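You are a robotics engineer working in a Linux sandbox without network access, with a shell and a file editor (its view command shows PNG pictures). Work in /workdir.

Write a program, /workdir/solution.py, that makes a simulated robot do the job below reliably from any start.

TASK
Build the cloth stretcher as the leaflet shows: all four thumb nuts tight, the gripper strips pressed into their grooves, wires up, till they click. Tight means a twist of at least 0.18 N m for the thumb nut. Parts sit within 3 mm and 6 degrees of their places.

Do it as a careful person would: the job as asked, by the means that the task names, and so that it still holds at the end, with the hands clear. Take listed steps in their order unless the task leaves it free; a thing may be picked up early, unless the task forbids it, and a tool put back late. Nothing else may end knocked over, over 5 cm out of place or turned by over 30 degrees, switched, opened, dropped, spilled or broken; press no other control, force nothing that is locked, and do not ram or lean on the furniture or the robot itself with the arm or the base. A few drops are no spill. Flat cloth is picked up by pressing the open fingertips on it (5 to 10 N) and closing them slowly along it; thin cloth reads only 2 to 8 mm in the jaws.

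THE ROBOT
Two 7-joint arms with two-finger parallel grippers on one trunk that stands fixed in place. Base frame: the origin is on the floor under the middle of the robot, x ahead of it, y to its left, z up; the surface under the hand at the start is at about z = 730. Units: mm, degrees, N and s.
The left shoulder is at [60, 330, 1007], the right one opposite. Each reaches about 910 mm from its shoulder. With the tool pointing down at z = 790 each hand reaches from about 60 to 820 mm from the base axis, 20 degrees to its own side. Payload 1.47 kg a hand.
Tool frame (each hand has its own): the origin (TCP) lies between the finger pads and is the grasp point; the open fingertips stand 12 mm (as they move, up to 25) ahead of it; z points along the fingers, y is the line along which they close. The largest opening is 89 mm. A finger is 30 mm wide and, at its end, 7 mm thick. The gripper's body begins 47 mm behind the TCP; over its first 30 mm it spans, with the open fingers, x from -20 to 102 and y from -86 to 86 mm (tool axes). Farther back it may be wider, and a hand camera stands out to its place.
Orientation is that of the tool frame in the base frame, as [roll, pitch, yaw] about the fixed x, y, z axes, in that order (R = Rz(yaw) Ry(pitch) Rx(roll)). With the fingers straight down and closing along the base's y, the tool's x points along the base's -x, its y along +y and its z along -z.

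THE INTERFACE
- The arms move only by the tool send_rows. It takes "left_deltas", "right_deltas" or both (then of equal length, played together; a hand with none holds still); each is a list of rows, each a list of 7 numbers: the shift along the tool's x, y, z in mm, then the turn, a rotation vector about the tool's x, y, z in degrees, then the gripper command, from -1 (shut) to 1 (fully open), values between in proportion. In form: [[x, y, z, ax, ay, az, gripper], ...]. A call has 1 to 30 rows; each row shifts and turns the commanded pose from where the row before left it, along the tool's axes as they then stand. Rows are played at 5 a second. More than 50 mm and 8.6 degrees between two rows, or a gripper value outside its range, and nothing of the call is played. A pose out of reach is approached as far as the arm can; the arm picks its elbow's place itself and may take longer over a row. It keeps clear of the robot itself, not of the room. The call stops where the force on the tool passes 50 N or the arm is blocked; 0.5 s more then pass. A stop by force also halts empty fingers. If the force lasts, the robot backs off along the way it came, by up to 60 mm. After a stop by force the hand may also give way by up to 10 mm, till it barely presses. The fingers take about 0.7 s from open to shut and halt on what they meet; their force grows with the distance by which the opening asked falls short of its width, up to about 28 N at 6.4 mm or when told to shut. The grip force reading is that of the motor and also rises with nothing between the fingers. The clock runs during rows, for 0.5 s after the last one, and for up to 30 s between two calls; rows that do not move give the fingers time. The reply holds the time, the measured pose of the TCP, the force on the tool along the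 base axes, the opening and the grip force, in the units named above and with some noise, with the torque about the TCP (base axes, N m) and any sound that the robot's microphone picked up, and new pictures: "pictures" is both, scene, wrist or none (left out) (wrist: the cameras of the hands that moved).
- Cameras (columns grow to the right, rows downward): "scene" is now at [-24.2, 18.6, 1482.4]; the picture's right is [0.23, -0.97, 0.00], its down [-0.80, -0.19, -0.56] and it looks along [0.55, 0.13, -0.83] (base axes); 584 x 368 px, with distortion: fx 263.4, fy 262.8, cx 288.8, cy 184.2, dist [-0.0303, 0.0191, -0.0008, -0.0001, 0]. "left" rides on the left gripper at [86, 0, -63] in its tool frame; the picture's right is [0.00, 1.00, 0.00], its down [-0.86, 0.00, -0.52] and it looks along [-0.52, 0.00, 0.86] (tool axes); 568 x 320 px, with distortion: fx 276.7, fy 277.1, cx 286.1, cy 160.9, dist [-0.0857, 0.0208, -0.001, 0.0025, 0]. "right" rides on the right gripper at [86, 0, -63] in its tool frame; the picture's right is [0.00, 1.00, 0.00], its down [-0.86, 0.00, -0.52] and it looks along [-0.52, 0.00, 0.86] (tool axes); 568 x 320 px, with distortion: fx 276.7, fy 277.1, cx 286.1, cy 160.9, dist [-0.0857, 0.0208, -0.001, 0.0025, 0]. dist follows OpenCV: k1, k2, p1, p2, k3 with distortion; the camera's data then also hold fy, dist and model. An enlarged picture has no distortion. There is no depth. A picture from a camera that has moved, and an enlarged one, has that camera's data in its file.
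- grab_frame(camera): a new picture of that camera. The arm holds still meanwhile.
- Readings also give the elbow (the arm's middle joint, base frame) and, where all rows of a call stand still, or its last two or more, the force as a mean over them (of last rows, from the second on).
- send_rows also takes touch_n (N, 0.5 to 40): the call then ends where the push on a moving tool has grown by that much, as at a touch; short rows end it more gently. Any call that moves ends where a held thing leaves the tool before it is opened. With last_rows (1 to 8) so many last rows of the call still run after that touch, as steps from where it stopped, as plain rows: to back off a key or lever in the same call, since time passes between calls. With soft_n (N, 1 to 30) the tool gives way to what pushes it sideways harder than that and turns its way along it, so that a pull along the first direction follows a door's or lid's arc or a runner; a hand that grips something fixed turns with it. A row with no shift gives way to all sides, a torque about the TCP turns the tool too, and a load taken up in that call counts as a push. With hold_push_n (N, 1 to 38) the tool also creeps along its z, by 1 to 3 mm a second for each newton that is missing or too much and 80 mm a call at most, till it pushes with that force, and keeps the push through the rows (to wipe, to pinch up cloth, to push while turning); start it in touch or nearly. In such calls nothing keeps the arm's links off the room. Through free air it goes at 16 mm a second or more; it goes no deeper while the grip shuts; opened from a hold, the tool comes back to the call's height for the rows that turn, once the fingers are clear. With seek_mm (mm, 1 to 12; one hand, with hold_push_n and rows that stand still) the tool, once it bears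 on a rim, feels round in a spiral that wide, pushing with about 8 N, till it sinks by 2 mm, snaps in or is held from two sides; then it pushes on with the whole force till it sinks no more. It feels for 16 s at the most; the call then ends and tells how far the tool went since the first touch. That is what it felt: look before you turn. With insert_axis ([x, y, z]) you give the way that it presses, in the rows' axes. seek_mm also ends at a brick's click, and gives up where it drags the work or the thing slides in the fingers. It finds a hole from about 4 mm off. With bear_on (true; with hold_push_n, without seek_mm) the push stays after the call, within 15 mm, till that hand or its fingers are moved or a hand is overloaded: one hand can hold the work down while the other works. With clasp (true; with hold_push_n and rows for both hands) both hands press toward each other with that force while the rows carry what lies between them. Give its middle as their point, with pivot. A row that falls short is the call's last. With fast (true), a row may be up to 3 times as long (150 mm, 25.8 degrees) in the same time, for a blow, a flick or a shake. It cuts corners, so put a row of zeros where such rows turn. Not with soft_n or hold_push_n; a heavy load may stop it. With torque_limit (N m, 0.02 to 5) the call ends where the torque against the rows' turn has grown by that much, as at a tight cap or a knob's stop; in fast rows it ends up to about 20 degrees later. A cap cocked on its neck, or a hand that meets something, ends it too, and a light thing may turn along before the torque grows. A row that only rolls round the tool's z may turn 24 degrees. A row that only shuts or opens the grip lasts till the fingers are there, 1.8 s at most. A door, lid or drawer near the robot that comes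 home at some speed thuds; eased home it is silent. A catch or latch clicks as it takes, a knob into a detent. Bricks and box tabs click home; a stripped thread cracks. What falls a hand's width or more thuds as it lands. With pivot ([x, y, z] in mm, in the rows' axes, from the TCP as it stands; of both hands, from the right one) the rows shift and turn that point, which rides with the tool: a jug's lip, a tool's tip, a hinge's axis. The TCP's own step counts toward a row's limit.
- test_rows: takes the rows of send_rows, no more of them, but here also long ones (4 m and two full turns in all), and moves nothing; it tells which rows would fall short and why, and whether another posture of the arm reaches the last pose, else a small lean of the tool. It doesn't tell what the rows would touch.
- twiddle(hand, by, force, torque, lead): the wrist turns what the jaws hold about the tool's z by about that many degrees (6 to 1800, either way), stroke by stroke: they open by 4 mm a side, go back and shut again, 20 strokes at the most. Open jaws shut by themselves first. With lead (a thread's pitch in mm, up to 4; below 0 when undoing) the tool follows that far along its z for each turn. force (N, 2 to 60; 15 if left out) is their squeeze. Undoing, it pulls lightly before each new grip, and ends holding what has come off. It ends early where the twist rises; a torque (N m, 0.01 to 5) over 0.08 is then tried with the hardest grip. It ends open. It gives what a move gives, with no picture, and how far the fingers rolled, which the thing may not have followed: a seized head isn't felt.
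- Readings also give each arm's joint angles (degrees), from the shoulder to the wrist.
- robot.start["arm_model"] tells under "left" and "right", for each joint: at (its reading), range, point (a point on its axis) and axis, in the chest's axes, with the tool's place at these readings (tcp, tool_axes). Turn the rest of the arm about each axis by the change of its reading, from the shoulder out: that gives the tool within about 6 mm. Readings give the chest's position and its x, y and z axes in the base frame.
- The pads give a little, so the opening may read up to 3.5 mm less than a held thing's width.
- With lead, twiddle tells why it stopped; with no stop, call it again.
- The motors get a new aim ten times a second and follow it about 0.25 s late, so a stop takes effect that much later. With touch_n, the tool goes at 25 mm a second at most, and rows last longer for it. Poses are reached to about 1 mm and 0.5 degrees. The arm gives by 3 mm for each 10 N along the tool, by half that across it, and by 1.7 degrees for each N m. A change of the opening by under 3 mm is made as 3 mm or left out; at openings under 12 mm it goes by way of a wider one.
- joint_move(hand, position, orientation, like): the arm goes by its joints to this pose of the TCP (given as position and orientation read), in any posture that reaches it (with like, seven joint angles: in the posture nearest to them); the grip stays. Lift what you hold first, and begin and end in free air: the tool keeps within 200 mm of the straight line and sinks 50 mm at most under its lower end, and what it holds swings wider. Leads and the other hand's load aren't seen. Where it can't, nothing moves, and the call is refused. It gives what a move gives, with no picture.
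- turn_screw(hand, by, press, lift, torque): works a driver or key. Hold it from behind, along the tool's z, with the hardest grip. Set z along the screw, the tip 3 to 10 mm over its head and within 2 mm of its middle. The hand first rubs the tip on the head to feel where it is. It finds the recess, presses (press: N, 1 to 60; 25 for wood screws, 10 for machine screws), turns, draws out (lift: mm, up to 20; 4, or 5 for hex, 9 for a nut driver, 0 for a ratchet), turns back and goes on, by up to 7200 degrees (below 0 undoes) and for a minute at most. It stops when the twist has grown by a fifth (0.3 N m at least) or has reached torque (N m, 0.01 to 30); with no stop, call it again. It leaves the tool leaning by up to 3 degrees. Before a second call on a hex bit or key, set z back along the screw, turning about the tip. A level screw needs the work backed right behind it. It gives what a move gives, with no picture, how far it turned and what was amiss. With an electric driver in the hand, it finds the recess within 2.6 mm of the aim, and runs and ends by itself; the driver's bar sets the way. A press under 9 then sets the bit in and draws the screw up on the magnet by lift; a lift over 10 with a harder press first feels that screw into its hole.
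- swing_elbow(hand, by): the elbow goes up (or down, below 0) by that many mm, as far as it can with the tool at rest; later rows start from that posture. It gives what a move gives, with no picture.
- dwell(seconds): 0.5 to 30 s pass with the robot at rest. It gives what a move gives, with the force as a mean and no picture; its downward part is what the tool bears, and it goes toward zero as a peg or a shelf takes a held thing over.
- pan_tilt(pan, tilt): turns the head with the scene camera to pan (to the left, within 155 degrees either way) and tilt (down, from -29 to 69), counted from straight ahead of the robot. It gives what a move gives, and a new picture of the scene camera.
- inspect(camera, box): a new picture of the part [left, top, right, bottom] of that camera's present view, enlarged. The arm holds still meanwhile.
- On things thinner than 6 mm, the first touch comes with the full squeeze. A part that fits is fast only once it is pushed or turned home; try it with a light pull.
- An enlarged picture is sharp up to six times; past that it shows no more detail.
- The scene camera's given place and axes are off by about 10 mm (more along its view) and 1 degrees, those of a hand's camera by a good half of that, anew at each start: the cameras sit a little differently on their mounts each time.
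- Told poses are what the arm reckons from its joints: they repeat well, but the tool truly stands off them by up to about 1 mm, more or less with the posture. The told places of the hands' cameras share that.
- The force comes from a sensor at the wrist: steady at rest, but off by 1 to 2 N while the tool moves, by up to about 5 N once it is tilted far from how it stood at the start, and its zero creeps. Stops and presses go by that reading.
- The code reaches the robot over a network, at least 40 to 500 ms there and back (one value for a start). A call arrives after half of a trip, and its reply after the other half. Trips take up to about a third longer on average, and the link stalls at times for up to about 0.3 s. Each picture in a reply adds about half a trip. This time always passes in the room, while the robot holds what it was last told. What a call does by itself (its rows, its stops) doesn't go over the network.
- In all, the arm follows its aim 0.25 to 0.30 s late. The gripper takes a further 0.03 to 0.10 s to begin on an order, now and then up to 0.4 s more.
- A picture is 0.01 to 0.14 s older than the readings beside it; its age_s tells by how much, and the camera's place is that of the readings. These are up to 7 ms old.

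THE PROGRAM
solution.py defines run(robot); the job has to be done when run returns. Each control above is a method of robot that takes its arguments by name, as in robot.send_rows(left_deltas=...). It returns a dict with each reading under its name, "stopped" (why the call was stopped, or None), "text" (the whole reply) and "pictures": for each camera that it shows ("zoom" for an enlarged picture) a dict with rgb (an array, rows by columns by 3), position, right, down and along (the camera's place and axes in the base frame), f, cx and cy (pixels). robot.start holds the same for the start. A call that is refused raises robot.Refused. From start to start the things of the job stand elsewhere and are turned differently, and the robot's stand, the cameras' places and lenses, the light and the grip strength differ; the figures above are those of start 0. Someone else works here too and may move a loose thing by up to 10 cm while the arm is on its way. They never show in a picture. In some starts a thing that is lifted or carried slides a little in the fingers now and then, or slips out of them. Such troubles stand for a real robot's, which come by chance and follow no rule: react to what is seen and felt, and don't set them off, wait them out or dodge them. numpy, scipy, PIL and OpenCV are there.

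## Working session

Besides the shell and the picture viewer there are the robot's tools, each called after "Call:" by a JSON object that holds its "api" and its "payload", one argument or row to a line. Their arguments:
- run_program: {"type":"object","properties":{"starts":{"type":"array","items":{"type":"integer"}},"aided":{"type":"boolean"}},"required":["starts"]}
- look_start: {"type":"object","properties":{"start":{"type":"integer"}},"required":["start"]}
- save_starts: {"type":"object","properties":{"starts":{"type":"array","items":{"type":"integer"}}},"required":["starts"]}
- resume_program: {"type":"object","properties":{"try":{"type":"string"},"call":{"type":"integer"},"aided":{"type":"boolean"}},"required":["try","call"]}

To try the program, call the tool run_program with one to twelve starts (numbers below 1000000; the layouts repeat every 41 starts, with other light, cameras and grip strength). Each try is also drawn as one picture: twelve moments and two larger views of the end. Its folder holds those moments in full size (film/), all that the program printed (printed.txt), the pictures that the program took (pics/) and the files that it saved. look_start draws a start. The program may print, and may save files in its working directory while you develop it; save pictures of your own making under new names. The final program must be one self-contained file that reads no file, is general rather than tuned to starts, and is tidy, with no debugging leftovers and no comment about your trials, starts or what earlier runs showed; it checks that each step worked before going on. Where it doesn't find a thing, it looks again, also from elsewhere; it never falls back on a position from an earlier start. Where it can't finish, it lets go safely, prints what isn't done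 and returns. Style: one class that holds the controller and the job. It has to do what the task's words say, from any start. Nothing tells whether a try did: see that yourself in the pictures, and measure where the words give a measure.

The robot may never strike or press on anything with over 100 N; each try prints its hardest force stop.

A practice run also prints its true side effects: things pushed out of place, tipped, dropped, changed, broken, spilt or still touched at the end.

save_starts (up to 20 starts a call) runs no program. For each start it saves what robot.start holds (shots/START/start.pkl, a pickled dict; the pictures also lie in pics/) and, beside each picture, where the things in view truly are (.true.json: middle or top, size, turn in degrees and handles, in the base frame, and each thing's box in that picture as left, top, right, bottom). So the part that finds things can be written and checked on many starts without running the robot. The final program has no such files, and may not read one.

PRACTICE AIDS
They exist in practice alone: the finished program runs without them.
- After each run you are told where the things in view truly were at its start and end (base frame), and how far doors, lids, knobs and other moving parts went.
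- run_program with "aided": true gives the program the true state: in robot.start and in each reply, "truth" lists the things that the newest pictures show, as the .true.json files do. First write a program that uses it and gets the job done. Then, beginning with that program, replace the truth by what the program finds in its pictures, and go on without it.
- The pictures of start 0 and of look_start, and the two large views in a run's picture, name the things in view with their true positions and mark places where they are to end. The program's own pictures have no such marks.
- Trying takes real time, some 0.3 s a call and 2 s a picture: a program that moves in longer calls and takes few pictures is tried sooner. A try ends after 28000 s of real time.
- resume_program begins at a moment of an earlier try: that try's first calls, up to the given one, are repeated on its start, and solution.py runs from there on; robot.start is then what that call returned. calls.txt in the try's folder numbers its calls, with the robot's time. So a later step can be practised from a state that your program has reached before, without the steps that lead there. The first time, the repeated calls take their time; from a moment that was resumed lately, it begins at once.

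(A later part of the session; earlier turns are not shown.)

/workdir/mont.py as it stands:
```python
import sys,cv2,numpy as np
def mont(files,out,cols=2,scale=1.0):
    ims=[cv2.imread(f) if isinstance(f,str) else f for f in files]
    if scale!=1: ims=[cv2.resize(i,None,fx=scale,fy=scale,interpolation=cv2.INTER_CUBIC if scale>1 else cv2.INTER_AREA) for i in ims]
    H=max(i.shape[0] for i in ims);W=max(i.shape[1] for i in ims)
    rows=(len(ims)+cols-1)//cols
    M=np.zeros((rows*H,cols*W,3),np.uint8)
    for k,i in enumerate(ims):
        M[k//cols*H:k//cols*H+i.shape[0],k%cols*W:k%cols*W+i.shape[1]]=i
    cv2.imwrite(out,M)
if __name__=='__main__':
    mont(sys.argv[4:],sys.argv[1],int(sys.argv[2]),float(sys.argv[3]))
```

```bash
cd /workdir && cat src/50_build.py
```

```text
    # ------------------------------------------------------------ making room

    def studs_in_reach(self, pose, limit):
        """Whether a hand that points straight down reaches each stud of a base in this pose."""
        tools = [pose @ place @ shift(z=50) @ FINGERS_DOWN for place in PLACES['nut']]
        return all(min(norm(self.wrist(hand, tool)) for hand in HANDS) < limit for tool in tools)

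    def working_pose(self):
        """Where the base has to stand for all studs to be in reach: as near as can be to where it is."""
        fixtures = placed(*[(f.pose, f.boxes) for f in self.fixtures])
        if not self.studs_in_reach(self.base.pose, 636):
            for step in sorted(itertools.product(range(-110, 1, 5), range(-60, 61, 5)), key=norm):
                pose = shift(*step) @ self.base.pose
                if self.studs_in_reach(pose, 628) and gap(placed((pose @ shift(z=9), FINISHED)), fixtures) > 7:
                    return pose
        return self.base.pose

    def building_site(self, kind):
        """The room that the stretcher takes up by the time this kind of part is due, on its way to the working pose too."""
        if kind in ('cheek', 'brace'):
            return [(self.base.pose @ place, SHAPES['cheek'].bulk) for place in PLACES['cheek']]
        goal = self.working_pose()
        return [(blend(self.base.pose, goal, share), FINISHED) for share in (0, .5, 1)]

    def hemmed_in(self, part, pose, site):
        """Whether a part in this pose is in the stretcher's way, or would be hard to take from beside it."""
        room = gap(placed((pose, part.shape.bulk)), placed(*site), 90)
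        if not 8 < room < 90:
            return room <= 8
        enough = max(3, min((plan.cost for plan in itertools.islice(self.pick_plans(part, pose), 12)), default=np.inf) + .5)
        return enough < np.inf and not any(plan.cost < enough for plan in self.pick_plans(part, pose, site))

    def count_try(self, part):
        """Notes a try at a loose part. After every third at one spot, the next search passes over that spot."""
        note = part.kind, part.pose[:3, 3]
        self.setbacks.append(note)
        if self.noted(self.setbacks, part.kind, part.pose) % 3 == 0:
            self.mirages += [note] * 2

    def make_room(self):
        """Moves the parts that would be hemmed in, while they are still easy to take."""
        for part in self.loose():
            site = self.building_site(part.kind)
            if part.kind != 'cheek' and self.hemmed_in(part, part.pose, site):
                part = part if part.sure else self.examine(part)
                if self.hemmed_in(part, part.pose, site):
                    self.count_try(part)
                    self.move_aside(part, lambda pose: not self.hemmed_in(part, pose, site))

    def slide_base(self, goal):
        """Slides the stretcher over the mat by its brace."""
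        brace = next(part for part in self.built() if part.kind == 'brace')
        obstacles, width, options = self.obstacles([brace]), brace.shape.size[1], []
        for hand, yaw, spot in itertools.product(HANDS, (0, 180), (0, -25, 25)):
            grasp = brace.place @ turn(z=yaw) @ shift(spot, 0, 20) @ FINGERS_DOWN @ shift(z=-fingertip(width))
            cost = self.effort(hand, self.base.pose @ grasp, width + 14, obstacles, 75) + self.strain(hand, shift(z=75) @ goal @ grasp)
            options.append((cost + abs(spot) / 25, len(options), hand, grasp))
        cost, _, hand, grasp = min(options)
        if cost == np.inf:
            raise Trouble('no hand reaches the brace to slide the stretcher')
        self.hover(hand, shift(z=75) @ self.base.pose @ grasp, width + 14, brace)
        self.close_on(hand, self.base.pose @ grasp, width, 'brace')
        before = self.tool(hand)
        self.line(hand, shift(*(goal - self.base.pose)[:2, 3]) @ self.aim[hand], (4, 2), touch_n=20)
        self.base.pose = shift(*(self.tool(hand) - before)[:2, 3]) @ self.base.pose
        self.set_jaws(hand, width + 14)
        self.back_off(hand, shift(z=75) @ self.aim[hand])
        self.sight(hand, brace, brace.place)

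    def hover(self, hand, pose, opening, part):
        """Takes an empty hand to a pose over a part of the stretcher and sights that part."""
        self.park(OTHER[hand])
        self.grip[hand] = 2 * opening / OPEN - 1
        self.travel(hand, pose)
        return self.sight(hand, part, part.place)

    # ------------------------------------------------------------ building

    def fetch(self, kind):
        """Takes up a part of this kind in a grasp that suits one of its places; returns the hand."""
        if not self.loose(kind):
            self.mirages.clear()
            self.misfits.clear()
            self.vain_searches += 1
            raise Trouble(f'no loose {kind} is in sight')
        part = min(self.loose(kind), key=lambda part: (
            self.noted(self.setbacks, kind, part.pose) + norm(part.pose[:2, 3] - (300, 0)) / 400 - part.score))

        def handy(pose):
            plan = self.direct_plan(part, pose) if kind != 'nut' or pose[2, 2] > .995 else None
            return plan is not None and plan.cost < 3.5

        for moves_left in range(4, -1, -1):
            part = self.examine(part)
            self.count_try(part)
            if handy(part.pose) or not moves_left or not self.move_aside(part, handy):
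                break
        plan = self.direct_plan(part, part.pose)
        if not plan:
            raise Trouble(f'there is no way to take the {kind} to its place')
        self.take(part, plan)
        return plan.hand

    def watch(self, hand, part, place):
        """Brings the free hand to where its camera sees this place from the side."""
        watcher, goal = OTHER[hand], self.base.pose @ place
        marks = apply(goal, [(x * part.shape.size[0] / 2, 0, HOLDS[part.kind].depth + 4) for x in (-1.05, -.8, .8, 1.05)])
        target, solids = marks.mean(0), self.obstacles(extra=self.arm(hand)[:2])
        aims = []
        for bearing, tilt, further in itertools.product(range(45, 136, 15), (62, 52, 42), (1, 1.3)):
            aim = (turn(z=SIDE[watcher] * bearing) @ turn(y=tilt))[:3, 2] * further
            lengthwise = 0 if part.kind == 'nut' else (unit(aim[:2]) @ goal[:2, 0]) ** 2
            aims.append((aim, .7 * lengthwise + (62 - tilt) / 25 + further + 4 * hidden(marks, target + 310 * aim, solids).mean()))
        stand = self.viewpoint(watcher, target, 310, aims, beside=self.whole_arm(hand, room=20))
        if stand.cost < np.inf:
            self.grip[watcher] = 1.
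            self.travel(watcher, stand.pose, optional=True)

    def side_views(self, camera, part, place):
        """Enlarged views of a part and its place, end by end."""
        half, station = part.shape.size[0] / 2, Record(pose=np.eye(4), kind='error')
        spans = [(-half, half)] if half < 100 or camera == 'scene' else [(-half, 0), (0, half)]
        poses = self.pose_of(part), self.base.pose @ place
        marks = [[apply(pose, (x, 0, z)) for pose in poses for x in span for z in (0, part.shape.size[2])] for span in spans]
        return [view for points in marks if (view := self.zoom_on(camera, points, 22, station))]

    def find_tilt(self, views, cheek):
        """Sets a cheek to the tilt in its slot that fits the views best."""
        options = []
        for tilt in (0, 2, -2, 4, -4):
            cheek.pose = cheek.place @ turn(x=tilt)
            share = self.fit(views, [cheek], [(cheek, (.4, .4, .3, 1, .05, .15))], (1.6, 1, .7))[0].share
            options.append((share - .01 * abs(tilt), tilt, cheek.pose))
            if share > .85:
                break
        cheek.pose = max(options)[2]

    def sight(self, hand, part, place):
        """Finds the part, the base and the parts that take it, from all three cameras at once."""
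        views = [self.snap(hand), *self.side_views(OTHER[hand], part, place), *self.side_views('scene', part, place)]
        for view in views[1:]:
            view.tools[hand] = views[0].tools[hand]
        seats = [other for other in self.built() if other.kind in HOLDS[part.kind].seats and other.carrier]
        frames = [(self.base, (1.5, 1.5, .7, .1, .1, .4)), *self.stations(views[::-1], (1, 1, 1, .15, .15, .15))]
        for other in self.built():
            if other.fast and other.kind != 'nut' and not any(other is seat for seat in seats):
                other.pose = other.place
        self.locate_base(views, frames, without=part)
        for seat in seats:
            if seat.kind == 'cheek':
                self.find_tilt(views, seat)
        frames += [(seat, (.4, .4, .1, .5 if seat.kind == 'cheek' else .05, .05, .15)) for seat in seats]
        parts = [part] + [other for other in self.built() if other is not part]
        loose = (3, .4, 2, .4, 2, .4) if part.carrier == hand else (1, 1, 1, 1, 1, 1)
        result = self.fit(views, parts, [(part, loose), *frames], (2.5, 1.6, 1, .7, .5))[0]
        if result.share < .75:
            if part.carrier == hand:
                self.follow_slide(views, part)
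            self.search(views, part, np.eye(3), 2 * np.array(loose))
            result = self.fit(views, parts, [(part, loose), *frames], (2.5, 1.6, 1, .7, .5))[0]
        return result

    def ends(self, part, place):
        """Where the two ends of a part's underside are, from their places and in the frame of the place."""
        ends = np.array([(s * min(100, part.shape.size[0] / 2), 0, 0) for s in (-1, 1)])
        return apply(inverse(self.base.pose @ place) @ self.pose_of(part), ends) - ends

    def rims(self, kind, place):
        """How far the two rims that take a part's ends truly lie from their places, in the frame of the place."""
        seats = [part for part in self.built() if part.kind in HOLDS[kind].seats and part.carrier]
        offsets = np.zeros((2, 3))
        for k, s in enumerate((-1, 1) if seats else ()):
            rim = s * min(100, SHAPES[kind].size[0] / 2), 0, HOLDS[kind].rim
            seat = min(seats, key=lambda seat: abs(apply(inverse(seat.place) @ place, rim)[1]))
            offsets[k] = apply(inverse(place) @ seat.pose @ inverse(seat.place) @ place, rim) - rim
        return offsets

    def way_in(self, part, place, scatter=None):
        """Tool poses that take the held part into its place: the end far from the fingers first, each end aimed at its own rim.

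        The aim is set off by scatter (along, and across at each end); without it, the way goes on from where the part is.
        """
        hold, half = HOLDS[part.kind], min(100, part.shape.size[0] / 2)
        first = int(part.grasp.tool[0, 3] < 0)
        drops = np.radians(hold.slope) * half * np.array([-1, 1]) * (2 * first - 1)
        rims, ends = self.rims(part.kind, place), self.ends(part, place)
        top = min(hold.depth + 6, (ends[:, 2] + drops * ramp(ends[:, 2].mean(), hold.level - 3, hold.level)).max())
        marks = top, hold.rim + .5, hold.rim - .8, hold.rim - 5, hold.rim - 8, hold.level, hold.level - 3, -2.5
        heights = np.array(sorted((z for z in marks if -2.5 <= z <= top), reverse=True))
        settled = np.clip(rims[:, 0].mean(), -.5, .5)
        along = np.interp(heights - hold.rim, (-8, -5, -.8, .5), (settled, rims[1 - first, 0], rims[1 - first, 0], rims[first, 0]))
        along += ends[:, 0].mean() - along[0] if scatter is None else scatter[0]
        across = ends[:, 1] if scatter is None else rims[:, 1] + scatter[1:]
        yaw = np.degrees(np.diff(across)[0] / 2 / half) * (part.kind != 'nut')
        slopes = np.degrees(drops[1] / half) * ramp(heights, hold.level - 3, hold.level)
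        return [self.base.pose @ place @ shift(x, across.mean(), z) @ turn(0, slope, yaw) @ inverse(part.pose)
                for x, z, slope in zip(along, heights, slopes)]

    def insert(self, hand, place):
        """Lowers the held part into its place. On a rim it feels round for the way in; failing that, it lifts and aims anew."""
        part, hold, chance = self.held[hand], HOLDS[self.held[hand].kind], np.random.default_rng(0)
        before, move = np.inf, None
        for attempt in range(24):
            if self.sight(hand, part, place).share < .45:
                raise Trouble(f'the {part.kind} does not show well in the fingers')
            ends = self.ends(part, place)
            heights = ends[:, 2]
            if heights.min() < hold.depth + 2 and abs(ends - self.rims(part.kind, place))[:, :2].max() > 3.5:
                self.line(hand, shift(z=hold.depth + 10 - heights.min()) @ self.aim[hand], (4, 2))
                move = None
                continue
            if heights.max() < hold.home:
                return
            if move and (move == 'aim' or before - heights.mean() > 1.5):
                move = 'push'
            else:
                move = 'feel' if move == 'push' and heights.min() > hold.home - 1 else 'aim'
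            before = heights.mean()
            if move == 'feel':
                self.send(hand, self.still(hand, 5), hold_push_n=8, seek_mm=3, insert_axis=(-self.tool(hand)[2, :3]).tolist())
            elif move == 'push':
                self.lower(hand, self.way_in(part, place), 7)
            else:
                self.line(hand, shift(z=3) @ self.aim[hand], (3, 2))
                self.lower(hand, self.way_in(part, place, min(.1 * attempt, .8) * chance.standard_normal(3).clip(-2, 2)), 4)
            self.note('insert', attempt, self.ends(part, place)[:, 2].mean(), self.ends(part, place), self.rims(part.kind, place)[:, :2], self.load(hand), move)
        raise Trouble(f'the {part.kind} does not go into its place')

    def lower(self, hand, path, force):
        self.line(hand, path[0], (4, 2))
        self.send(hand, self.rows(hand, [self.aim[hand], *path[1:]], (1.6, 1)) + self.still(hand), touch_n=force)

    def add(self, kind):
        """Fetches a part, sets it in its place and checks that it stays there when let go."""
        hand = self.fetch(kind)
        part = self.held[hand]
        cost, place = self.best_place(hand, kind, part.grasp, self.obstacles())
        if cost == np.inf:
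            raise Trouble(f'the {kind} has slid too far in the fingers')
        self.carry(hand, shift(z=HOLDS[kind].depth + 12) @ self.base.pose @ place)
        if kind != 'nut':
            self.watch(hand, part, place)
        self.insert(hand, place)
        part.place = place
        self.let_go(hand, 'base')
        part.pose = part.pose if kind == 'nut' else place
        self.check_seated(part, self.sight(hand, part, place))
        part.fast = kind not in SMALL

    def check_seated(self, part, sighting):
        """Checks that a part shows in its place, and low enough."""
        ends = self.ends(part, part.place)
        self.note('confirm', sighting, ends)
        if sighting.share < .5 or ends[:, 2].max() > HOLDS[part.kind].home or abs(ends[:, :2]).max() > 2.5:
            self.unseat(part)

    def unseat(self, part):
        """A part that is not in its place counts as loose again."""
        part.pose, part.carrier, part.sure = self.pose_of(part), None, False
        self.misfits.append((part.kind, part.pose[:3, 3]))
        raise Trouble(f'the {part.kind} does not sit in its place')
```

```bash
cd /workdir && cat ctx.sh && grep -n "TROUBLE\|PRESS\|press" runs/044_start251/log.txt | cut -c1-200 | head -40
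```

```text
#!/bin/bash
# ctx.sh RUN_startS from to
awk -v a=$2 -v b=$3 '$1>=a && $1<=b' runs/$1/log.txt | sed 's/the commanded pose now lies.*//; s/stopped in row/row/; s/the force on the tool changed by as much as was asked/TOUCH/' | cut -c1-${4:-260}
echo -- joints; awk -v a=$2 -v b=$3 '$1>=a && $1<=b' runs/$1/joints.txt | sed 's/  */ /g' | cut -c1-170
283:604 t1389 PRESS
286:608 t1395 TROUBLE the strip does not sit in its place
289:620 t1403 PRESS
292:623 t1410 TROUBLE the strip does not sit in its place
305:675 t1550 TROUBLE the strip holds fast in its place
320:703 t1586 PRESS
325:717 t1608 pressed snap [-4.3 -2.5 24.3 -0.09 0.3 0.03] [ 0.6 -0.14 0.18]
340:746 t1646 PRESS
346:762 t1672 pressed snap [-4.6 2.8 21.6 0.04 0.25 -0.02] [-0.13 0.41 -0.5 ]
363:797 t1719 PRESS
368:812 t1742 pressed snap [-4. -1.4 23.6 -0.34 0.23 -0.03] [-0.45 0.8 0.65]
```

```bash
cd /workdir && ./ctx.sh 044_start251 570 680 330 | grep -v "^ *[0-9]* \[" | head -60; ls runs/044_start251/ov | awk -F'[_.]' '$1>=590 && $1<=680' | head -50
```

```text
574 t1348 feel {share=0.53 count=57} moved [-0.03 0.11 -0.04 0.02 0.01 0.08]
574 t1348 taken w 15.60
576 t1356 watch [608.12 -20.8 969.5 -29.05 9.16 61.15]
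579 t1356 sight {share=0.88 count=241} part [ 1.15 0.25 -0.56 0.06 -0.32 -0.07] base [-0.46 -1.08 0.05] ends [[ 2.67 0.31 17.21] [ 2.67 1.14 16.2 ]] tilt 0.00 0.00 sh 0.99 0.95 0.73 0.77 0.97 0.87 0.99 0.95 0.90 0.84 0.89 0.00
582 t1362  > send_rows {'touch_n': 4} row 7 (right hand): TOUCH; 
582 t1362 insert 0 6.41 [[-0.48 -0.48 6.18] [-0.48 -0.63 6.64]] [[0.04 0.25] [0.04 0.13]] [-0.5 0.5 0.7 -0.1 -0.01 -0.01] aim
585 t1362 sight {share=0.85 count=241} part [0.01 0.07 0.25 0.03 0.08 0. ] base [ 0.75 -0.19 -0.08] ends [[-0.47 -0.01 5.73] [-0.47 0.03 6.46]] tilt 0.00 0.00 sh 0.98 0.95 0.95 0.79 0.95 1.00 0.97 0.92 0.91 0.82 0.00 0.00
587 t1366  > send_rows {'touch_n': 7} row 6 (right hand): TOUCH; 
587 t1366 insert 1 5.59 [[-0.59 -0.12 5.71] [-0.59 -0.33 5.47]] [[0.07 0.43] [0.07 0.23]] [-0.4 -0.4 1.5 -0.09 -0.01 0. ] push
590 t1366 sight {share=0.86 count=241} part [-0.01 0.03 -0.06 0.01 -0.08 0. ] base [-0.14 -0.13 0.03] ends [[-0.44 -0.27 6.3 ] [-0.44 -0.58 5.88]] tilt 0.00 0.00 sh 0.98 0.95 0.95 0.90 0.92 1.00 0.97 0.92 0.92 0.87 0.00 0.00
591 t1381  > send_rows {'hold_push_n': 8, 'seek_mm': 3, 'insert_axis': [8.673617379884035e-19, -0.010471784116245705, 0.9999451693655119]} the right tool went since the first touch: [-4.2, -5.0, -3.0] | row 5 (right hand): it sank and bears again, or is held from two sides; the commanded pose is now the measured one
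591 t1381 insert 2 2.82 [[-4.38 1.2 1.32] [-4.5 6.01 4.33]] [[0.1 0.41] [0.1 0.15]] [ 0.7 0.6 0.8 -0.05 0.01 -0.09] feel
594 t1381 sight {share=0.79 count=192} part [-0.11 0.17 0.45 0.05 -0.22 0.05] base [-2.98 -3.23 1.43] ends [[ 1.23 -0.45 1.4 ] [ 1.2 0.75 3.85]] tilt 0.00 0.00 sh 1.00 0.95 0.98 0.93 0.95 1.00 0.96 0.97 0.92 0.81 0.00 0.00
596 t1385  > send_rows {'touch_n': 7} row 5 (right hand): TOUCH; 
596 t1385 insert 3 2.50 [[ 1.56 -0.26 2.25] [ 1.56 0.47 2.74]] [[0.16 0.63] [0.16 0.35]] [-0.2 -0.4 1.4 0.08 0.02 -0.02] push
599 t1385 sight {share=0.81 count=183} part [ 0.13 0.12 0.09 0.02 -0.04 -0.02] base [ 0.15 0.31 -0. ] ends [[ 1.39 -0.32 2.25] [ 1.39 0.47 2.63]] tilt 0.00 0.00 sh 0.98 0.94 0.95 0.92 0.94 0.96 0.99 0.94 0.88 0.82 0.00 0.00
604 t1389 sight {share=0.82 count=227} part [-0.17 0.96 2.03 0.11 -0.91 0.13] base [-0.6 -0.12 0.03] ends [[0.97 0. 1.9 ] [0.96 0.33 2.16]] tilt 0.00 0.00 sh 1.00 0.91 0.98 0.96 0.97 0.98 0.96 0.92 0.92 0.83 0.88 0.00 0.82
604 t1389 confirm {share=0.82 count=227} [[0.97 0. 1.9 ] [0.96 0.33 2.16]]
604 t1389 PRESS
608 t1395 sight {share=0.91 count=138} part [-1.42 -0.16 3.61 0.31 -1.69 -0.16] base [-0.06 -0.13 -0. ] ends [[0.81 1.61 5.14] [0.81 1.56 6.15]] tilt 0.00 0.00 sh 1.00 0.91 0.95 0.90 0.97 0.93 0.94 0.95 0.85 0.65 0.85 0.00 0.91
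608 t1395 confirm {share=0.91 count=138} [[0.81 1.61 5.14] [0.81 1.56 6.15]]
608 t1395 TROUBLE the strip does not sit in its place
620 t1403 seated? strip {share=0.72 count=117} 1.00
620 t1403 stock 2.86 st[ 743 -350]0.94 st[ 828 -489]0.86 st[ 740 -299]0.84 3
620 t1403 PRESS
623 t1410 sight {share=0.80 count=126} part [-0.02 0.65 2.8 1. -1.4 0.29] base [-0.19 -0.78 0.06] ends [[ 0.61 -0.17 1.46] [ 0.58 0.54 3.92]] tilt 0.00 0.00 sh 1.00 0.84 0.95 0.92 0.97 0.93 0.95 0.94 0.83 0.63 0.85 0.00 0.81
623 t1410 confirm {share=0.80 count=126} [[ 0.61 -0.17 1.46] [ 0.58 0.54 3.92]]
623 t1410 TROUBLE the strip does not sit in its place
639 t1426 identify {kind=strip pose=[ 462.07 -388.88  741.71   97.47   97.29   45.71] tint=0.90} {share=0.66 count=204} tilt 129.76
643 t1447 identify {kind=strip pose=[ 447.3  -147.53  737.12  -69.28   69.28  -69.28] tint=0.88} {share=0.57 count=200} tilt 90.00
643 t1447 SWEEP (strip)
657 t1490 swept [614.08 -7.63] 9.65 ({kind=strip pose=[512.28  -7.98 830.89   9.68   7.95  90.54] tint=0.99} 0.73)
662 t1511 identify {kind=strip pose=[505.8   -9.54 831.81  28.5   29.3   87.66] tint=0.98} {share=0.74 count=181} tilt 36.82
662 t1511 stock 64.04 st[ 741 -350]0.95 st[ 742 -300]0.94 st[ 828 -489]0.86 st[510 -9]0.75e 3
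662 t1511 ASIDE strip
662 t1511 way_down cpu 0.30
662 t1511 take strip left {tool=[  0.    -0.    31.89   0.   180.     0.  ] cost=0.00} 32.00 2.21 [-37. -0. 0.]
663 t1532 UNWIND right (-89.60 -33.40 27.70 135.00 15.30 75.80 -14.80)
668 t1539 seize {share=0.66 count=112} 0.96
672 t1545  > send_rows {'touch_n': 3} row 5 (left hand): TOUCH; 
675 t1550 TROUBLE the strip holds fast in its place
675 t1550 room cpu 0.00
675 t1550 ADD strip cpu 224.71 real 1775.61
680 t1560 identify {kind=strip pose=[ 739.27 -298.49  737.97   -0.      0.      0.  ] tint=1.00} {share=0.85 count=204} tilt 0.00
680 t1560 take strip right {tool=[ -0.     0.    31.89 180.     0.     0.  ] cost=0.00} 30.00 0.90 [0. 0. 0.]
-- joints
575 right [ -0.5 29.1 42.6 101.8 -23. 58.2 -39.2] 1244.1 [561.95 35.57 877.24 0.03 0.09 54.21] 77 [0.82 0. ]
576 left [-5.3 43.4 27.6 61.2 9.7 90.3 56.8] 1187.9 [607.31 -20.89 967.59 -29.12 9.3 61.39] 29 [ 0.9 -0.44]
605 left [-53.9 -29. -0.9 135.6 -0.3 73.4 0.3] 1289.0 [ 330. 55. 1019.29 0. 0. -0. ] 3 [ 0.96 -0. ]
606 right [ -1.5 26.1 42.9 101.9 -20.5 60.2 -42.6] 1253.1 [554.98 35.23 897.58 -0.21 -0.05 55.92] 71 [ 0.84 -0. ]
611 right [-58.9 -29.1 3.3 135.3 1.6 73.7 -1.6] 1288.8 [ 330. -55. 1019.29 0. 0. 0. ] 10 [ 0.96 -0. ]
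621 right [ -1.5 26.2 43. 102. -20.9 59.9 -41.8] 1252.8 [555.74 35.26 897.57 -0.18 -0.02 55.84] 71 [ 0.84 -0. ]
626 right [-59.4 -29.1 3.7 135.4 1.7 73.6 -1.7] 1288.9 [ 330. -55. 1019.29 0. 0. 0. ] 11 [ 0.96 -0. ]
636 right [-18. -35.2 15.5 168.1 24.2 16.2 -17.4] 1276.1 [368.63 -7.51 921.86 0.27 -31.02 0.64] 37 [0.25 0.01]
638 right [-30.4 20.1 28.6 103.3 -12.2 70.7 8.9] 1266.0 [500.99 -6.24 900.91 -2.9 10.89 0.2 ] 40 [ 0.94 -0.04]
640 right [ 0.5 -25.1 32.9 158.2 40.1 15.3 -29.4] 1291.0 [414.25 27.36 922.07 0.25 -31.02 0.61] 64 [0.19 0.01]
642 right [ 31.4 -28. -6.8 161.4 16.1 30.2 -156.6] 1290.0 [355.31 28.97 898.26 10.14 -17.71 139.49] 25 [0.48 0.22]
644 right [-53.5 -29.2 -1.1 135.5 -0.7 73.6 1.1] 1287.9 [ 330. -55. 1019.29 0. 0. 0. ] 3 [ 0.96 -0. ]
645 left [-10.4 12.6 54.1 99.9 -38.4 52.7 57.9] 1286.1 [ 614.26 -33.2 1069.91 16.69 -26.99 31.63] 47 [0.66 0.33]
650 left [-25.6 -7.9 42.7 125.7 25. 29.8 36.9] 1302.8 [ 550.83 -19.64 1027.88 -6.67 -32.09 56.7 ] 28 [ 0.46 -0.14]
0590_sight_0.jpg
0590_sight_1.jpg
0590_sight_2.jpg
0594_sight_0.jpg
0594_sight_1.jpg
0594_sight_2.jpg
0599_sight_0.jpg
0599_sight_1.jpg
0599_sight_2.jpg
0604_sight_0.jpg
0604_sight_1.jpg
0604_sight_2.jpg
0608_sight_0.jpg
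0608_sight_1.jpg
0620_stock_0.jpg
0620_stock_1.jpg
0620_stock_2.jpg
0620_stock_3.jpg
0620_stock_4.jpg
0620_stock_5.jpg
0620_stock_6.jpg
0620_stock_7.jpg
0623_sight_0.jpg
0623_sight_1.jpg
0639_id_0.jpg
0639_id_1.jpg
0643_id_0.jpg
0643_id_1.jpg
0662_id_0.jpg
0662_id_1.jpg
0662_stock_0.jpg
0662_stock_1.jpg
0662_stock_2.jpg
0662_stock_3.jpg
0662_stock_4.jpg
0662_stock_5.jpg
0662_stock_6.jpg
0662_stock_7.jpg
0680_id_0.jpg
0680_id_1.jpg
```

```bash
cd /workdir && cat src/00_head.py | sed -n 1,140p
```

```text
"""Builds the cloth stretcher in the leaflet's order: cheeks, brace, cross rails, side rails, thumb nuts, gripper strips.

The cameras are first corrected on the base. Each part is found by its colour, measured by fitting its edges to
close views, taken up, watched from three sides as it goes in, and checked once it is let go. The nuts are turned
till the twist rises, the strips pressed till they click. After a slip or a misfit the table is looked over anew.

Lengths are in mm, angles in degrees, poses are 4 x 4 matrices. A part's own frame has its origin in the
middle of its underside, x along its length and z up.
"""
import collections
import contextlib
import functools
import itertools
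from types import SimpleNamespace as Record

import cv2
import numpy as np
from scipy.spatial.transform import Rotation

HANDS = ('left', 'right')
OTHER = {'left': 'right', 'right': 'left'}
SIDE = {'left': 1, 'right': -1}
UP = np.array([0., 0., 1.])
Spot = collections.namedtuple('Spot', 'pose match aloft', defaults=(1., False))
Plan = collections.namedtuple('Plan', 'hand grasp opening cost askew', defaults=(0., 0., np.eye(4)))


# ---------------------------------------------------------------- geometry

def shift(x=0., y=0., z=0.):
    pose = np.eye(4)
    pose[:3, 3] = x, y, z
    return pose


def turn(x=0., y=0., z=0.):
    pose = np.eye(4)
    pose[:3, :3] = cv2.Rodrigues(np.radians([x, y, z], dtype=float))[0]
    return pose


def frame(axes, origin):
    pose = np.eye(4)
    pose[:3, :3], pose[:3, 3] = axes, origin
    return pose


def inverse(pose):
    return frame(pose[:3, :3].T, -pose[:3, :3].T @ pose[:3, 3])


def apply(pose, points):
    return np.asarray(points, float) @ pose[:3, :3].T + pose[:3, 3]


def rotation_of(pose):
    return np.degrees(Rotation.from_matrix(pose[:3, :3]).as_rotvec())


def heading(vector):
    return float(np.degrees(np.arctan2(vector[1], vector[0])))


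def wrap(angle, period=360):
    return (angle + period / 2) % period - period / 2


def norm(vector):
    return float(np.linalg.norm(vector))


def unit(vector):
    return vector / np.maximum(np.linalg.norm(vector, axis=-1, keepdims=True), 1e-9)


def ramp(value, zero, one):
    return np.clip((value - zero) / (one - zero), 0, 1)


def angle_between(a, b):
    return float(np.degrees(np.arccos(np.clip(unit(a) @ unit(b), -1, 1))))


def swing(a, b):
    """The smallest turn that takes direction a to direction b."""
    return turn(*unit(np.cross(a, b)) * angle_between(a, b))


def apart(a, b):
    """Distance and angle between two poses."""
    return norm(a[:3, 3] - b[:3, 3]), norm(rotation_of(inverse(a) @ b))


def nudged(pose, step):
    """The pose shifted and turned about its own origin, along its parent's axes."""
    return frame(turn(*step[3:])[:3, :3] @ pose[:3, :3], pose[:3, 3] + step[:3])


def blend(a, b, share):
    return nudged(a, share * np.r_[b[:3, 3] - a[:3, 3], rotation_of(b @ inverse(a))])


def boxes(*spans):
    """Boxes from (x0, x1, y0, y1, z0, z1), as an array of lower and upper corners."""
    return np.sort(np.array(spans, float).reshape(-1, 3, 2), axis=2).transpose(0, 2, 1)


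def inside(points, spans):
    return ((points[:, None] > spans[:, 0]) & (points[:, None] < spans[:, 1])).all(2).any(1)


def placed(*posed_boxes):
    """Middles, axes and half sizes of the boxes of several (pose, boxes) pairs."""
    return (np.concatenate([apply(pose, b.mean(1)) for pose, b in posed_boxes]),
            np.concatenate([np.broadcast_to(pose[:3, :3], (len(b), 3, 3)) for pose, b in posed_boxes]),
            np.concatenate([(b[:, 1] - b[:, 0]) / 2 for _, b in posed_boxes]))


def lowest(pose, spans):
    middle, axes, half = placed((pose, spans))
    return float((middle[:, 2] - (abs(axes[:, 2]) * half).sum(1)).min())


def corners(part):
    """The corners of a loose part's outer box."""
    return apply(part.pose, list(itertools.product(*zip(part.shape.bulk.min((0, 1)), part.shape.bulk.max((0, 1))))))


def level_spot(part):
    """A level frame at a loose part's middle, with x along the part."""
    return shift(*apply(part.pose, part.shape.middle)) @ turn(z=heading(part.pose[:3, 0]))


def aloft_spot(part):
    return Spot(part.pose @ shift(*part.shape.middle), aloft=True)


def rank_of(part):
    return part.rank
```

```bash
cd /workdir && python mont.py /tmp/a.png 3 1 runs/044_start251/ov/0590_sight_{0,1,2}.jpg runs/044_start251/ov/0604_sight_{0,1,2}.jpg runs/044_start251/ov/0608_sight_{0,1}.jpg runs/044_start251/ov/0662_id_0.jpg; sed -n 140,394p src/00_head.py
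```

```text
def gap(first, second, far=60.):
    """The least separation between two sets of placed boxes; below 0 where they overlap."""
    (ca, ra, ha), (cb, rb, hb) = first, second
    ea, eb = (np.einsum('nij,nj->ni', abs(r), h) for r, h in ((ra, ha), (rb, hb)))
    i, j = np.nonzero((abs(ca[:, None] - cb) - ea[:, None] - eb).max(2) < far)
    if not len(i):
        return far
    a, b = ra[i].transpose(0, 2, 1), rb[j].transpose(0, 2, 1)
    axes = np.concatenate([a, b, unit(np.cross(a[:, :, None], b[:, None]).reshape(-1, 9, 3))], axis=1)
    span = (abs(axes @ ra[i]) @ ha[i, :, None] + abs(axes @ rb[j]) @ hb[j, :, None])[..., 0]
    free = abs(axes @ (cb[j] - ca[i])[..., None])[..., 0] - span
    return min(far, float(np.where(span > 1e-3, free, -1e3).max(1).min()))


def hidden(points, eye, solids):
    """Which points lie behind one of the placed boxes, seen from the eye."""
    middle, axes, half = solids
    start = np.einsum('bi,bij->bj', eye - middle, axes)
    ray = (points - eye) @ axes
    ray = np.where(abs(ray) < 1e-6, 1e-6, ray)
    half = (half - .2)[:, None]
    low, high = (-half - start[:, None]) / ray, (half - start[:, None]) / ray
    enter, leave = np.minimum(low, high).max(2), np.maximum(low, high).min(2)
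    return ((enter < leave) & (enter < 1) & (leave > 0)).any(0)


# ---------------------------------------------------------------- the kit and the gripper

def make_shape(size, colour, solid, rings=(), posts=(), round_body=False):
    """A part's model: boxes, rings (x, z, radius, facing, rim) and upright posts (x, z0, z1, radius)."""
    points, tangents = [np.zeros((0, 3))], [np.zeros((0, 3))]
    for box, axis in itertools.product([] if round_body else solid, range(3)):
        u, v = (axis + 1) % 3, (axis + 2) % 3
        length = box[1, axis] - box[0, axis]
        count = int(np.clip(length / 2, 3, 10 + length / 9))
        for a, b in itertools.product(box[:, u], box[:, v]):
            line = np.zeros((count, 3))
            line[:, axis], line[:, u], line[:, v] = box[0, axis] + length * (np.arange(count) + .5) / count, a, b
            line = line[sum(inside(line + du * np.eye(3)[u] + dv * np.eye(3)[v], solid) for du in (-.05, .05) for dv in (-.05, .05)) == 1]
            points.append(line)
            tangents.append(np.tile(np.eye(3)[axis], (len(line), 1)))
    bulk = solid
    if posts and not round_body:
        bulk = np.concatenate([solid, boxes(*[(x - r, x + r, -r, r, z0, z1) for x, z0, z1, r in posts])])
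    if round_body:
        bulk = boxes((-size[0] / 2, size[0] / 2, -size[1] / 2, size[1] / 2, 0, size[2]))
    filling = np.random.default_rng(0).uniform(solid.min((0, 1)), solid.max((0, 1)), (250, 3))
    return Record(size=np.array(size, float), colour=colour, solid=solid, bulk=bulk, rings=rings, posts=posts,
                  filling=filling[inside(filling, solid)], points=np.concatenate(points), tangents=np.concatenate(tangents),
                  middle=np.array([0, 0, size[2] / 2]))


def rail_boxes(lap_low, lap_high):
    return boxes((-81.5, 81.5, -18, 18, 0, 13), (-81.5, 81.5, 8.5, 18, 13, 18), (-81.5, 81.5, -18, -8.5, 13, 18),
                 *[(s * 70.6, s * 81.5, -8.5, 8.5, 13, 18) for s in (-1, 1)],
                 *[(s * 81.5, s * 118, -18, 18, lap_low, lap_high) for s in (-1, 1)])


def holes(low, high):
    return [(x, z, 3.45, facing, False) for x in (-100, 100) for z, facing in ((low, -1), (high, 1))]


SHAPES = {
    'base': make_shape((260, 260, 18), 'pale', boxes(
        (-130, 130, -130, 130, 0, 8), (-130, 130, -90.5, 90.5, 8, 18),
        *[(-130, 130, s * 109.5, s * 130, 8, 18) for s in (-1, 1)],
        *[(s * 115.5, s * 130, t * 90.5, t * 109.5, 8, 18) for s in (-1, 1) for t in (-1, 1)])),
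    'cheek': make_shape((230, 18, 70), 'brown', boxes(
        (-115, 115, -9, 9, 0, 28.5), *[(s * 8.5, s * 115, -9, 9, 28.5, 70) for s in (-1, 1)]),
        rings=[(x, 100, 2.3, 1, False) for x in (-100, 100)], posts=[(x, 70, 100, 3) for x in (-100, 100)]),
    'brace': make_shape((250, 16, 36), 'pale', boxes(
        (-125, 125, -8, 8, 18.2, 36), (-90.5, 90.5, -8, 8, 0, 18.2), *[(s * 109.8, s * 125, -8, 8, 0, 18.2) for s in (-1, 1)])),
    'cross rail': make_shape((236, 36, 18), 'pale', rail_boxes(0, 9), rings=holes(0, 9)),
    'side rail': make_shape((236, 36, 18), 'brown', rail_boxes(9, 18), rings=holes(9, 18)),
    'nut': make_shape((26, 26, 14), 'black', boxes(
        (-8.3, 8.3, -8.3, 8.3, 4, 13), (-11, 11, -4.5, 4.5, 4, 13), (-4.5, 4.5, -11, 11, 4, 13), (-6, 6, -6, 6, 1, 4)),
        rings=[(0, 13.8, 12.3, 1, True), (0, 3.3, 12.3, -1, True), (0, 0, 9.2, -1, True),
               (0, 13.2, 3.3, 1, False), (0, .8, 3.3, -1, False)],
        posts=[(0, 3, 14, 12.8)], round_body=True),
    'strip': make_shape((140, 16, 13), 'grey', boxes((-70, 70, -8, 8, 0, 13))),
    'mat': make_shape((350, 900, 8), 'blue', boxes((-175, 175, -450, 450, 0, 8))),
}
LOOK_ALIKES = {'pale': ('pale', 'grey'), 'brown': ('brown',), 'black': ('black',), 'grey': ('grey', 'black')}
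TABLE_TOP, STANDS = boxes((-205, 400, -900, 590, -50, 200)), (-178, -232)
CHEEK_STANDS = boxes(*[(x - 13, x + 13, y + s * 9.5, y + s * 16, 8, 20) for x in (-80, 80) for y in STANDS for s in (-1, 1)])

# The leaflet in a frame at the middle of its foot: its bulk, and spots on it with and without a drawing.
LEAFLET = boxes(*[(.53 * z - 4, 195, -214, 214, z, z + 34) for z in range(0, 270, 34)])
DRAWN = apply(turn(y=28), [(0, y, z) for z, row in ((222, (151, 51, -50, -150)), (134, (151, 51, -50)), (52, (100, -100))) for y in row])
BLANK = apply(turn(y=28), [(0, y, z) for z, row in ((222, (100, 0, -100)), (180, (151, 51, -50)), (134, (100, 0, -150)),
                                                    (52, (170, 30, -40, -160))) for y in row])

# The leaflet's steps: each kind of part with its places in the base's frame, whose x runs along the slots.
PLACES = {
    'cheek': [shift(0, y, 8) for y in (100, -100)],
    'brace': [shift(0, 0, 18.7) @ turn(z=90)],
    'cross rail': [shift(x, 0, 78) @ turn(z=90) for x in (100, -100)],
    'side rail': [shift(0, y, 78) for y in (100, -100)],
    'nut': [shift(x, y, 96) for x in (100, -100) for y in (100, -100)],
    'strip': [shift(x, 0, 90.5) @ turn(z=90) for x in (100, -100)] + [shift(0, y, 90.5) for y in (100, -100)],
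}
SMALL = 'nut', 'strip'
SEARCH_ORDER = 'cheek', 'side rail', 'cross rail', 'brace', 'strip', 'nut'
FINISHED = boxes((-130, 130, -130, 130, 0, 18), (-118, 118, -118, 118, 18, 110))

# How each kind is held: spots along it and heights of the fingertips over its underside. How it goes in: its slope, and as heights
# over its place, where it enters, meets the rim that sets its ends, is levelled and may be let go. Last, the kinds that take it.
HOLDS = {kind: Record(spots=spots, heights=heights, slope=slope, depth=depth, rim=rim, level=level, home=home, seats=seats)
         for kind, spots, heights, slope, (depth, rim, level, home), seats in (
    ('cheek', (-26, 26, -55, 55), (35,), 1.6, (10, 10, 4.5, 2.5), ()),
    ('brace', (0, -28, 28, -55, 55), (15, 10, 22), 1.6, (60, 18, 12.5, 2.5), ('cheek',)),
    ('cross rail', (0, -25, 25, -55, 55), (3, 6, 9), 1.6, (30, 30, 21, 2.5), ('cheek',)),
    ('side rail', (0, -25, 25, -55, 55), (3, 6, 9), 1.6, (21, 21, 4.5, 2.5), ('cheek',)),
    ('nut', (0,), (2.5, 4.5, 7, 10), 0, (12, 12, 12, 9), ('side rail',)),
    ('strip', (0, -20, 20, -40, 40), (7, 3), .9, (5.5, 5.5, 4.5, 3.6), ('cross rail', 'side rail')))}

THREAD_PITCH, TIGHT, HARDEST_PRESS = 1., .3, 36.
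WIRE_PITCH, WIRY, COLLAR_BIAS = 2.41, .42, .06
OPEN, SHARPEST_ZOOM = 89., 6.
WRIST_BACK, WRIST_OUT = 247., 76.
UPPER_ARM, FOREARM, FOREARM_KINK = 297.7, 351.2, 12.75
REST_JOINTS = [-55, -15, 0, 125, 0, 70, 0]
GIVE = np.array([.15, .15, .3, 1.7, 1.7, 1.7])
FINGERS_DOWN = turn(x=180)
SIGHT_LINES = [UP] + [(turn(z=bearing) @ turn(y=tilt))[:3, 2] for tilt in (14, 28, 42) for bearing in range(0, 360, 45)]


def elbow_for(wrist):
    """Where the raised elbow is for a wrist; both from the shoulder."""
    along = unit(wrist)
    out = min((UPPER_ARM ** 2 - FOREARM ** 2 + wrist @ wrist) / (2 * norm(wrist)), UPPER_ARM)
    return out * along + unit(UP - along[2] * along) * np.sqrt(max(UPPER_ARM ** 2 - out ** 2, 0))


def limb(start, end):
    """The pose and box of an arm's link between two points."""
    return shift(*start) @ swing(UP + 1e-6, end - start), boxes((-45, 45, -45, 45, 0, norm(end - start)))


def fingertip(width):
    """How far the fingertips stand ahead of the TCP at this opening."""
    return float(np.sqrt(54.7 ** 2 - (width / 2 - 9) ** 2)) - 29.8


def gripper_boxes(width):
    """Two boxes for the fingers' ends, then the rest of the hand with its camera and the wrist."""
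    inner, tip = width / 2, fingertip(width)
    spans = [(-16, 16, s * inner, s * (inner + 7), tip - 42, tip) for s in (-1, 1)]
    for s in (-1, 1):
        spans += [(-10, 10, s * inner, s * (inner + 14), tip - 42, tip - 8),
                  (-15, 15, s * min(inner, 14), s * (inner + 20), -47, tip - 34),
                  (-8, 8, s * 20, s * (55 + .36 * width), -88, tip - 52)]
    return boxes(*spans, (-28, 28, -53, 53, -90, -46), (-40, 40, -53, 53, -160, -90), (-58, -30, -18, 18, -120, -80),
                 (30, 114, -22, 22, -125, -58), (-60, 60, -60, 60, -300, -160))


def outline(shape, eye):
    """Points and tangents of the edges that may show from the eye, in the part's frame."""
    points, tangents = [shape.points], [shape.tangents]
    for x, z, radius, facing, rim in shape.rings:
        angles = np.linspace(0, 2 * np.pi, 40 if rim else 14, endpoint=False)
        out = np.c_[np.cos(angles), np.sin(angles), 0 * angles]
        ring = radius * out + (x, 0, z)
        seen = ((eye[2] - z) * facing > 0) | (rim & (((eye - ring) * out).sum(1) > 0))
        points.append(ring[seen])
        tangents.append(np.cross(UP, out)[seen])
    for x, low, high, radius in shape.posts:
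        sight = eye - (x, 0, (low + high) / 2)
        if norm(sight[:2]) > max(1.5 * radius, .2 * abs(sight[2])):
            out = unit(sight * (1, 1, 0))
            back = radius / norm(sight[:2])
            for s in (-1, 1):
                side = back * out + s * np.sqrt(1 - back ** 2) * np.cross(UP, out)
                points.append(radius * side + (x, 0, 0) + np.linspace(low + 2, high - 2, int((high - low) / 2.5))[:, None] * UP)
                tangents.append(np.tile(UP, (len(points[-1]), 1)))
    return np.concatenate(points), np.concatenate(tangents)


# ---------------------------------------------------------------- pictures

def told_camera(picture):
    u, _, v = np.linalg.svd(np.array([picture['right'], picture['down'], picture['along']], float).T)
    return frame(u @ v, picture['position'])


def project(picture, points):
    """Pixels of points given in the camera's frame; those behind or far beside it land far outside."""
    x, y = np.clip(points[..., :2] / np.maximum(points[..., 2:], 1e-3), -2, 2).reshape(-1, 2).T
    if 'dist' in picture:
        k1, k2, p1, p2, k3 = picture['dist']
        r2 = x * x + y * y
        radial = 1 + r2 * (k1 + r2 * (k2 + r2 * k3))
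        x, y = x * radial + 2 * p1 * x * y + p2 * (r2 + 2 * x * x), y * radial + p1 * (r2 + 2 * y * y) + 2 * p2 * x * y
    pixels = np.c_[x * picture['f'] + picture['cx'], y * picture.get('fy', picture['f']) + picture['cy']]
    return np.where(points[..., 2:] > 5, pixels.reshape(points.shape[:-1] + (2,)), -1e4)


def within(picture, pixels, margin=3):
    height, width = picture['rgb'].shape[:2]
    return ((pixels > margin - .5) & (pixels < (width - .5 - margin, height - .5 - margin))).all(-1)


def sample(image, pixels):
    return cv2.remap(image, pixels.astype(np.float32), None, cv2.INTER_LINEAR, borderMode=cv2.BORDER_REPLICATE)


def silhouette(picture, camera, solids):
    """1 where one of the placed boxes shows in the picture, else 0."""
    mask = np.zeros(picture['rgb'].shape[:2], np.uint8)
    signs = np.array(list(itertools.product((-1, 1), repeat=3)))
    for middle, axes, half in zip(*solids):
        points = apply(inverse(camera), middle + (signs * half) @ axes.T)
        if points[:, 2].min() > 10:
            cv2.fillConvexPoly(mask, cv2.convexHull(project(picture, points).clip(-5000, 5000).astype(np.int32)), 1)
    return mask


def bar_matches(image, length, width, pitch):
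    """The best match of a bar, brighter than its surroundings, at each cell of a map, and its heading."""
    rows, columns = image.shape
    side = int(np.hypot(rows, columns))
    long, wide, band = (2 * int(size / pitch / 2) + 1 for size in (length, width, 7))
    best, headings = np.full(image.shape, -1, np.float32), np.zeros(image.shape, np.float32)
    for angle in np.linspace(0, 180, 2 if length == width < 50 else 45, endpoint=False):
        warp = cv2.getRotationMatrix2D((columns / 2, rows / 2), angle, 1)
        warp[:, 2] += (side - columns) / 2, (side - rows) / 2
        turned = cv2.warpAffine(image, warp, (side, side))
        match, flank, cap = (cv2.blur(turned, size) for size in ((long, wide), (long, band), (band, wide)))
        for beside, size, axis in ((flank, wide, 0), (cap, long, 1)):
            one, other = (np.roll(beside, s * ((size + band) // 2 + int(7 / pitch)), axis) for s in (-1, 1))
            match -= .12 * (one + other) + .22 * np.maximum(one, other)
        match = cv2.warpAffine(match, warp, (columns, rows), flags=cv2.INTER_LINEAR | cv2.WARP_INVERSE_MAP)
        headings[match > best] = angle
        best = np.maximum(best, match)
    return best, headings


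def edges_near(view, pixels, normals, reach):
    """Offsets and strengths of the colour edges along each normal, within reach pixels."""
    level = int(np.clip(np.ceil(np.log2(reach / 16)), 0, 4))
    if level not in view.cache:
        view.cache[level] = cv2.GaussianBlur(view.picture['rgb'].astype(np.float32), (0, 0), .8 * 1.6 ** level)
    step = .6 * 1.7 ** level
    offsets = step * np.arange(-int(reach / step) - 2, int(reach / step) + 3)
    line = pixels[:, None] + offsets[:, None] * normals[:, None]
    aside = (normals[:, ::-1] * (1, -1))[:, None] * 1.2 * 1.5 ** level
    profile = sum(sample(view.cache[level], line + k * aside) for k in (-1, 0, 1)) / 3
    slope = np.linalg.norm(profile[:, 2:] - profile[:, :-2], axis=2)
    before, middle, after = slope[:, :-2], slope[:, 1:-1], slope[:, 2:]
    peak = (middle >= before) & (middle > after)
    fine = .5 * (before - after) / np.minimum(before - 2 * middle + after, -1e-9)
    return offsets[2:-2] + step * np.where(peak, fine, 0), peak * middle / (np.linalg.norm(profile[:, 2:-2], axis=2) + 70), step
```

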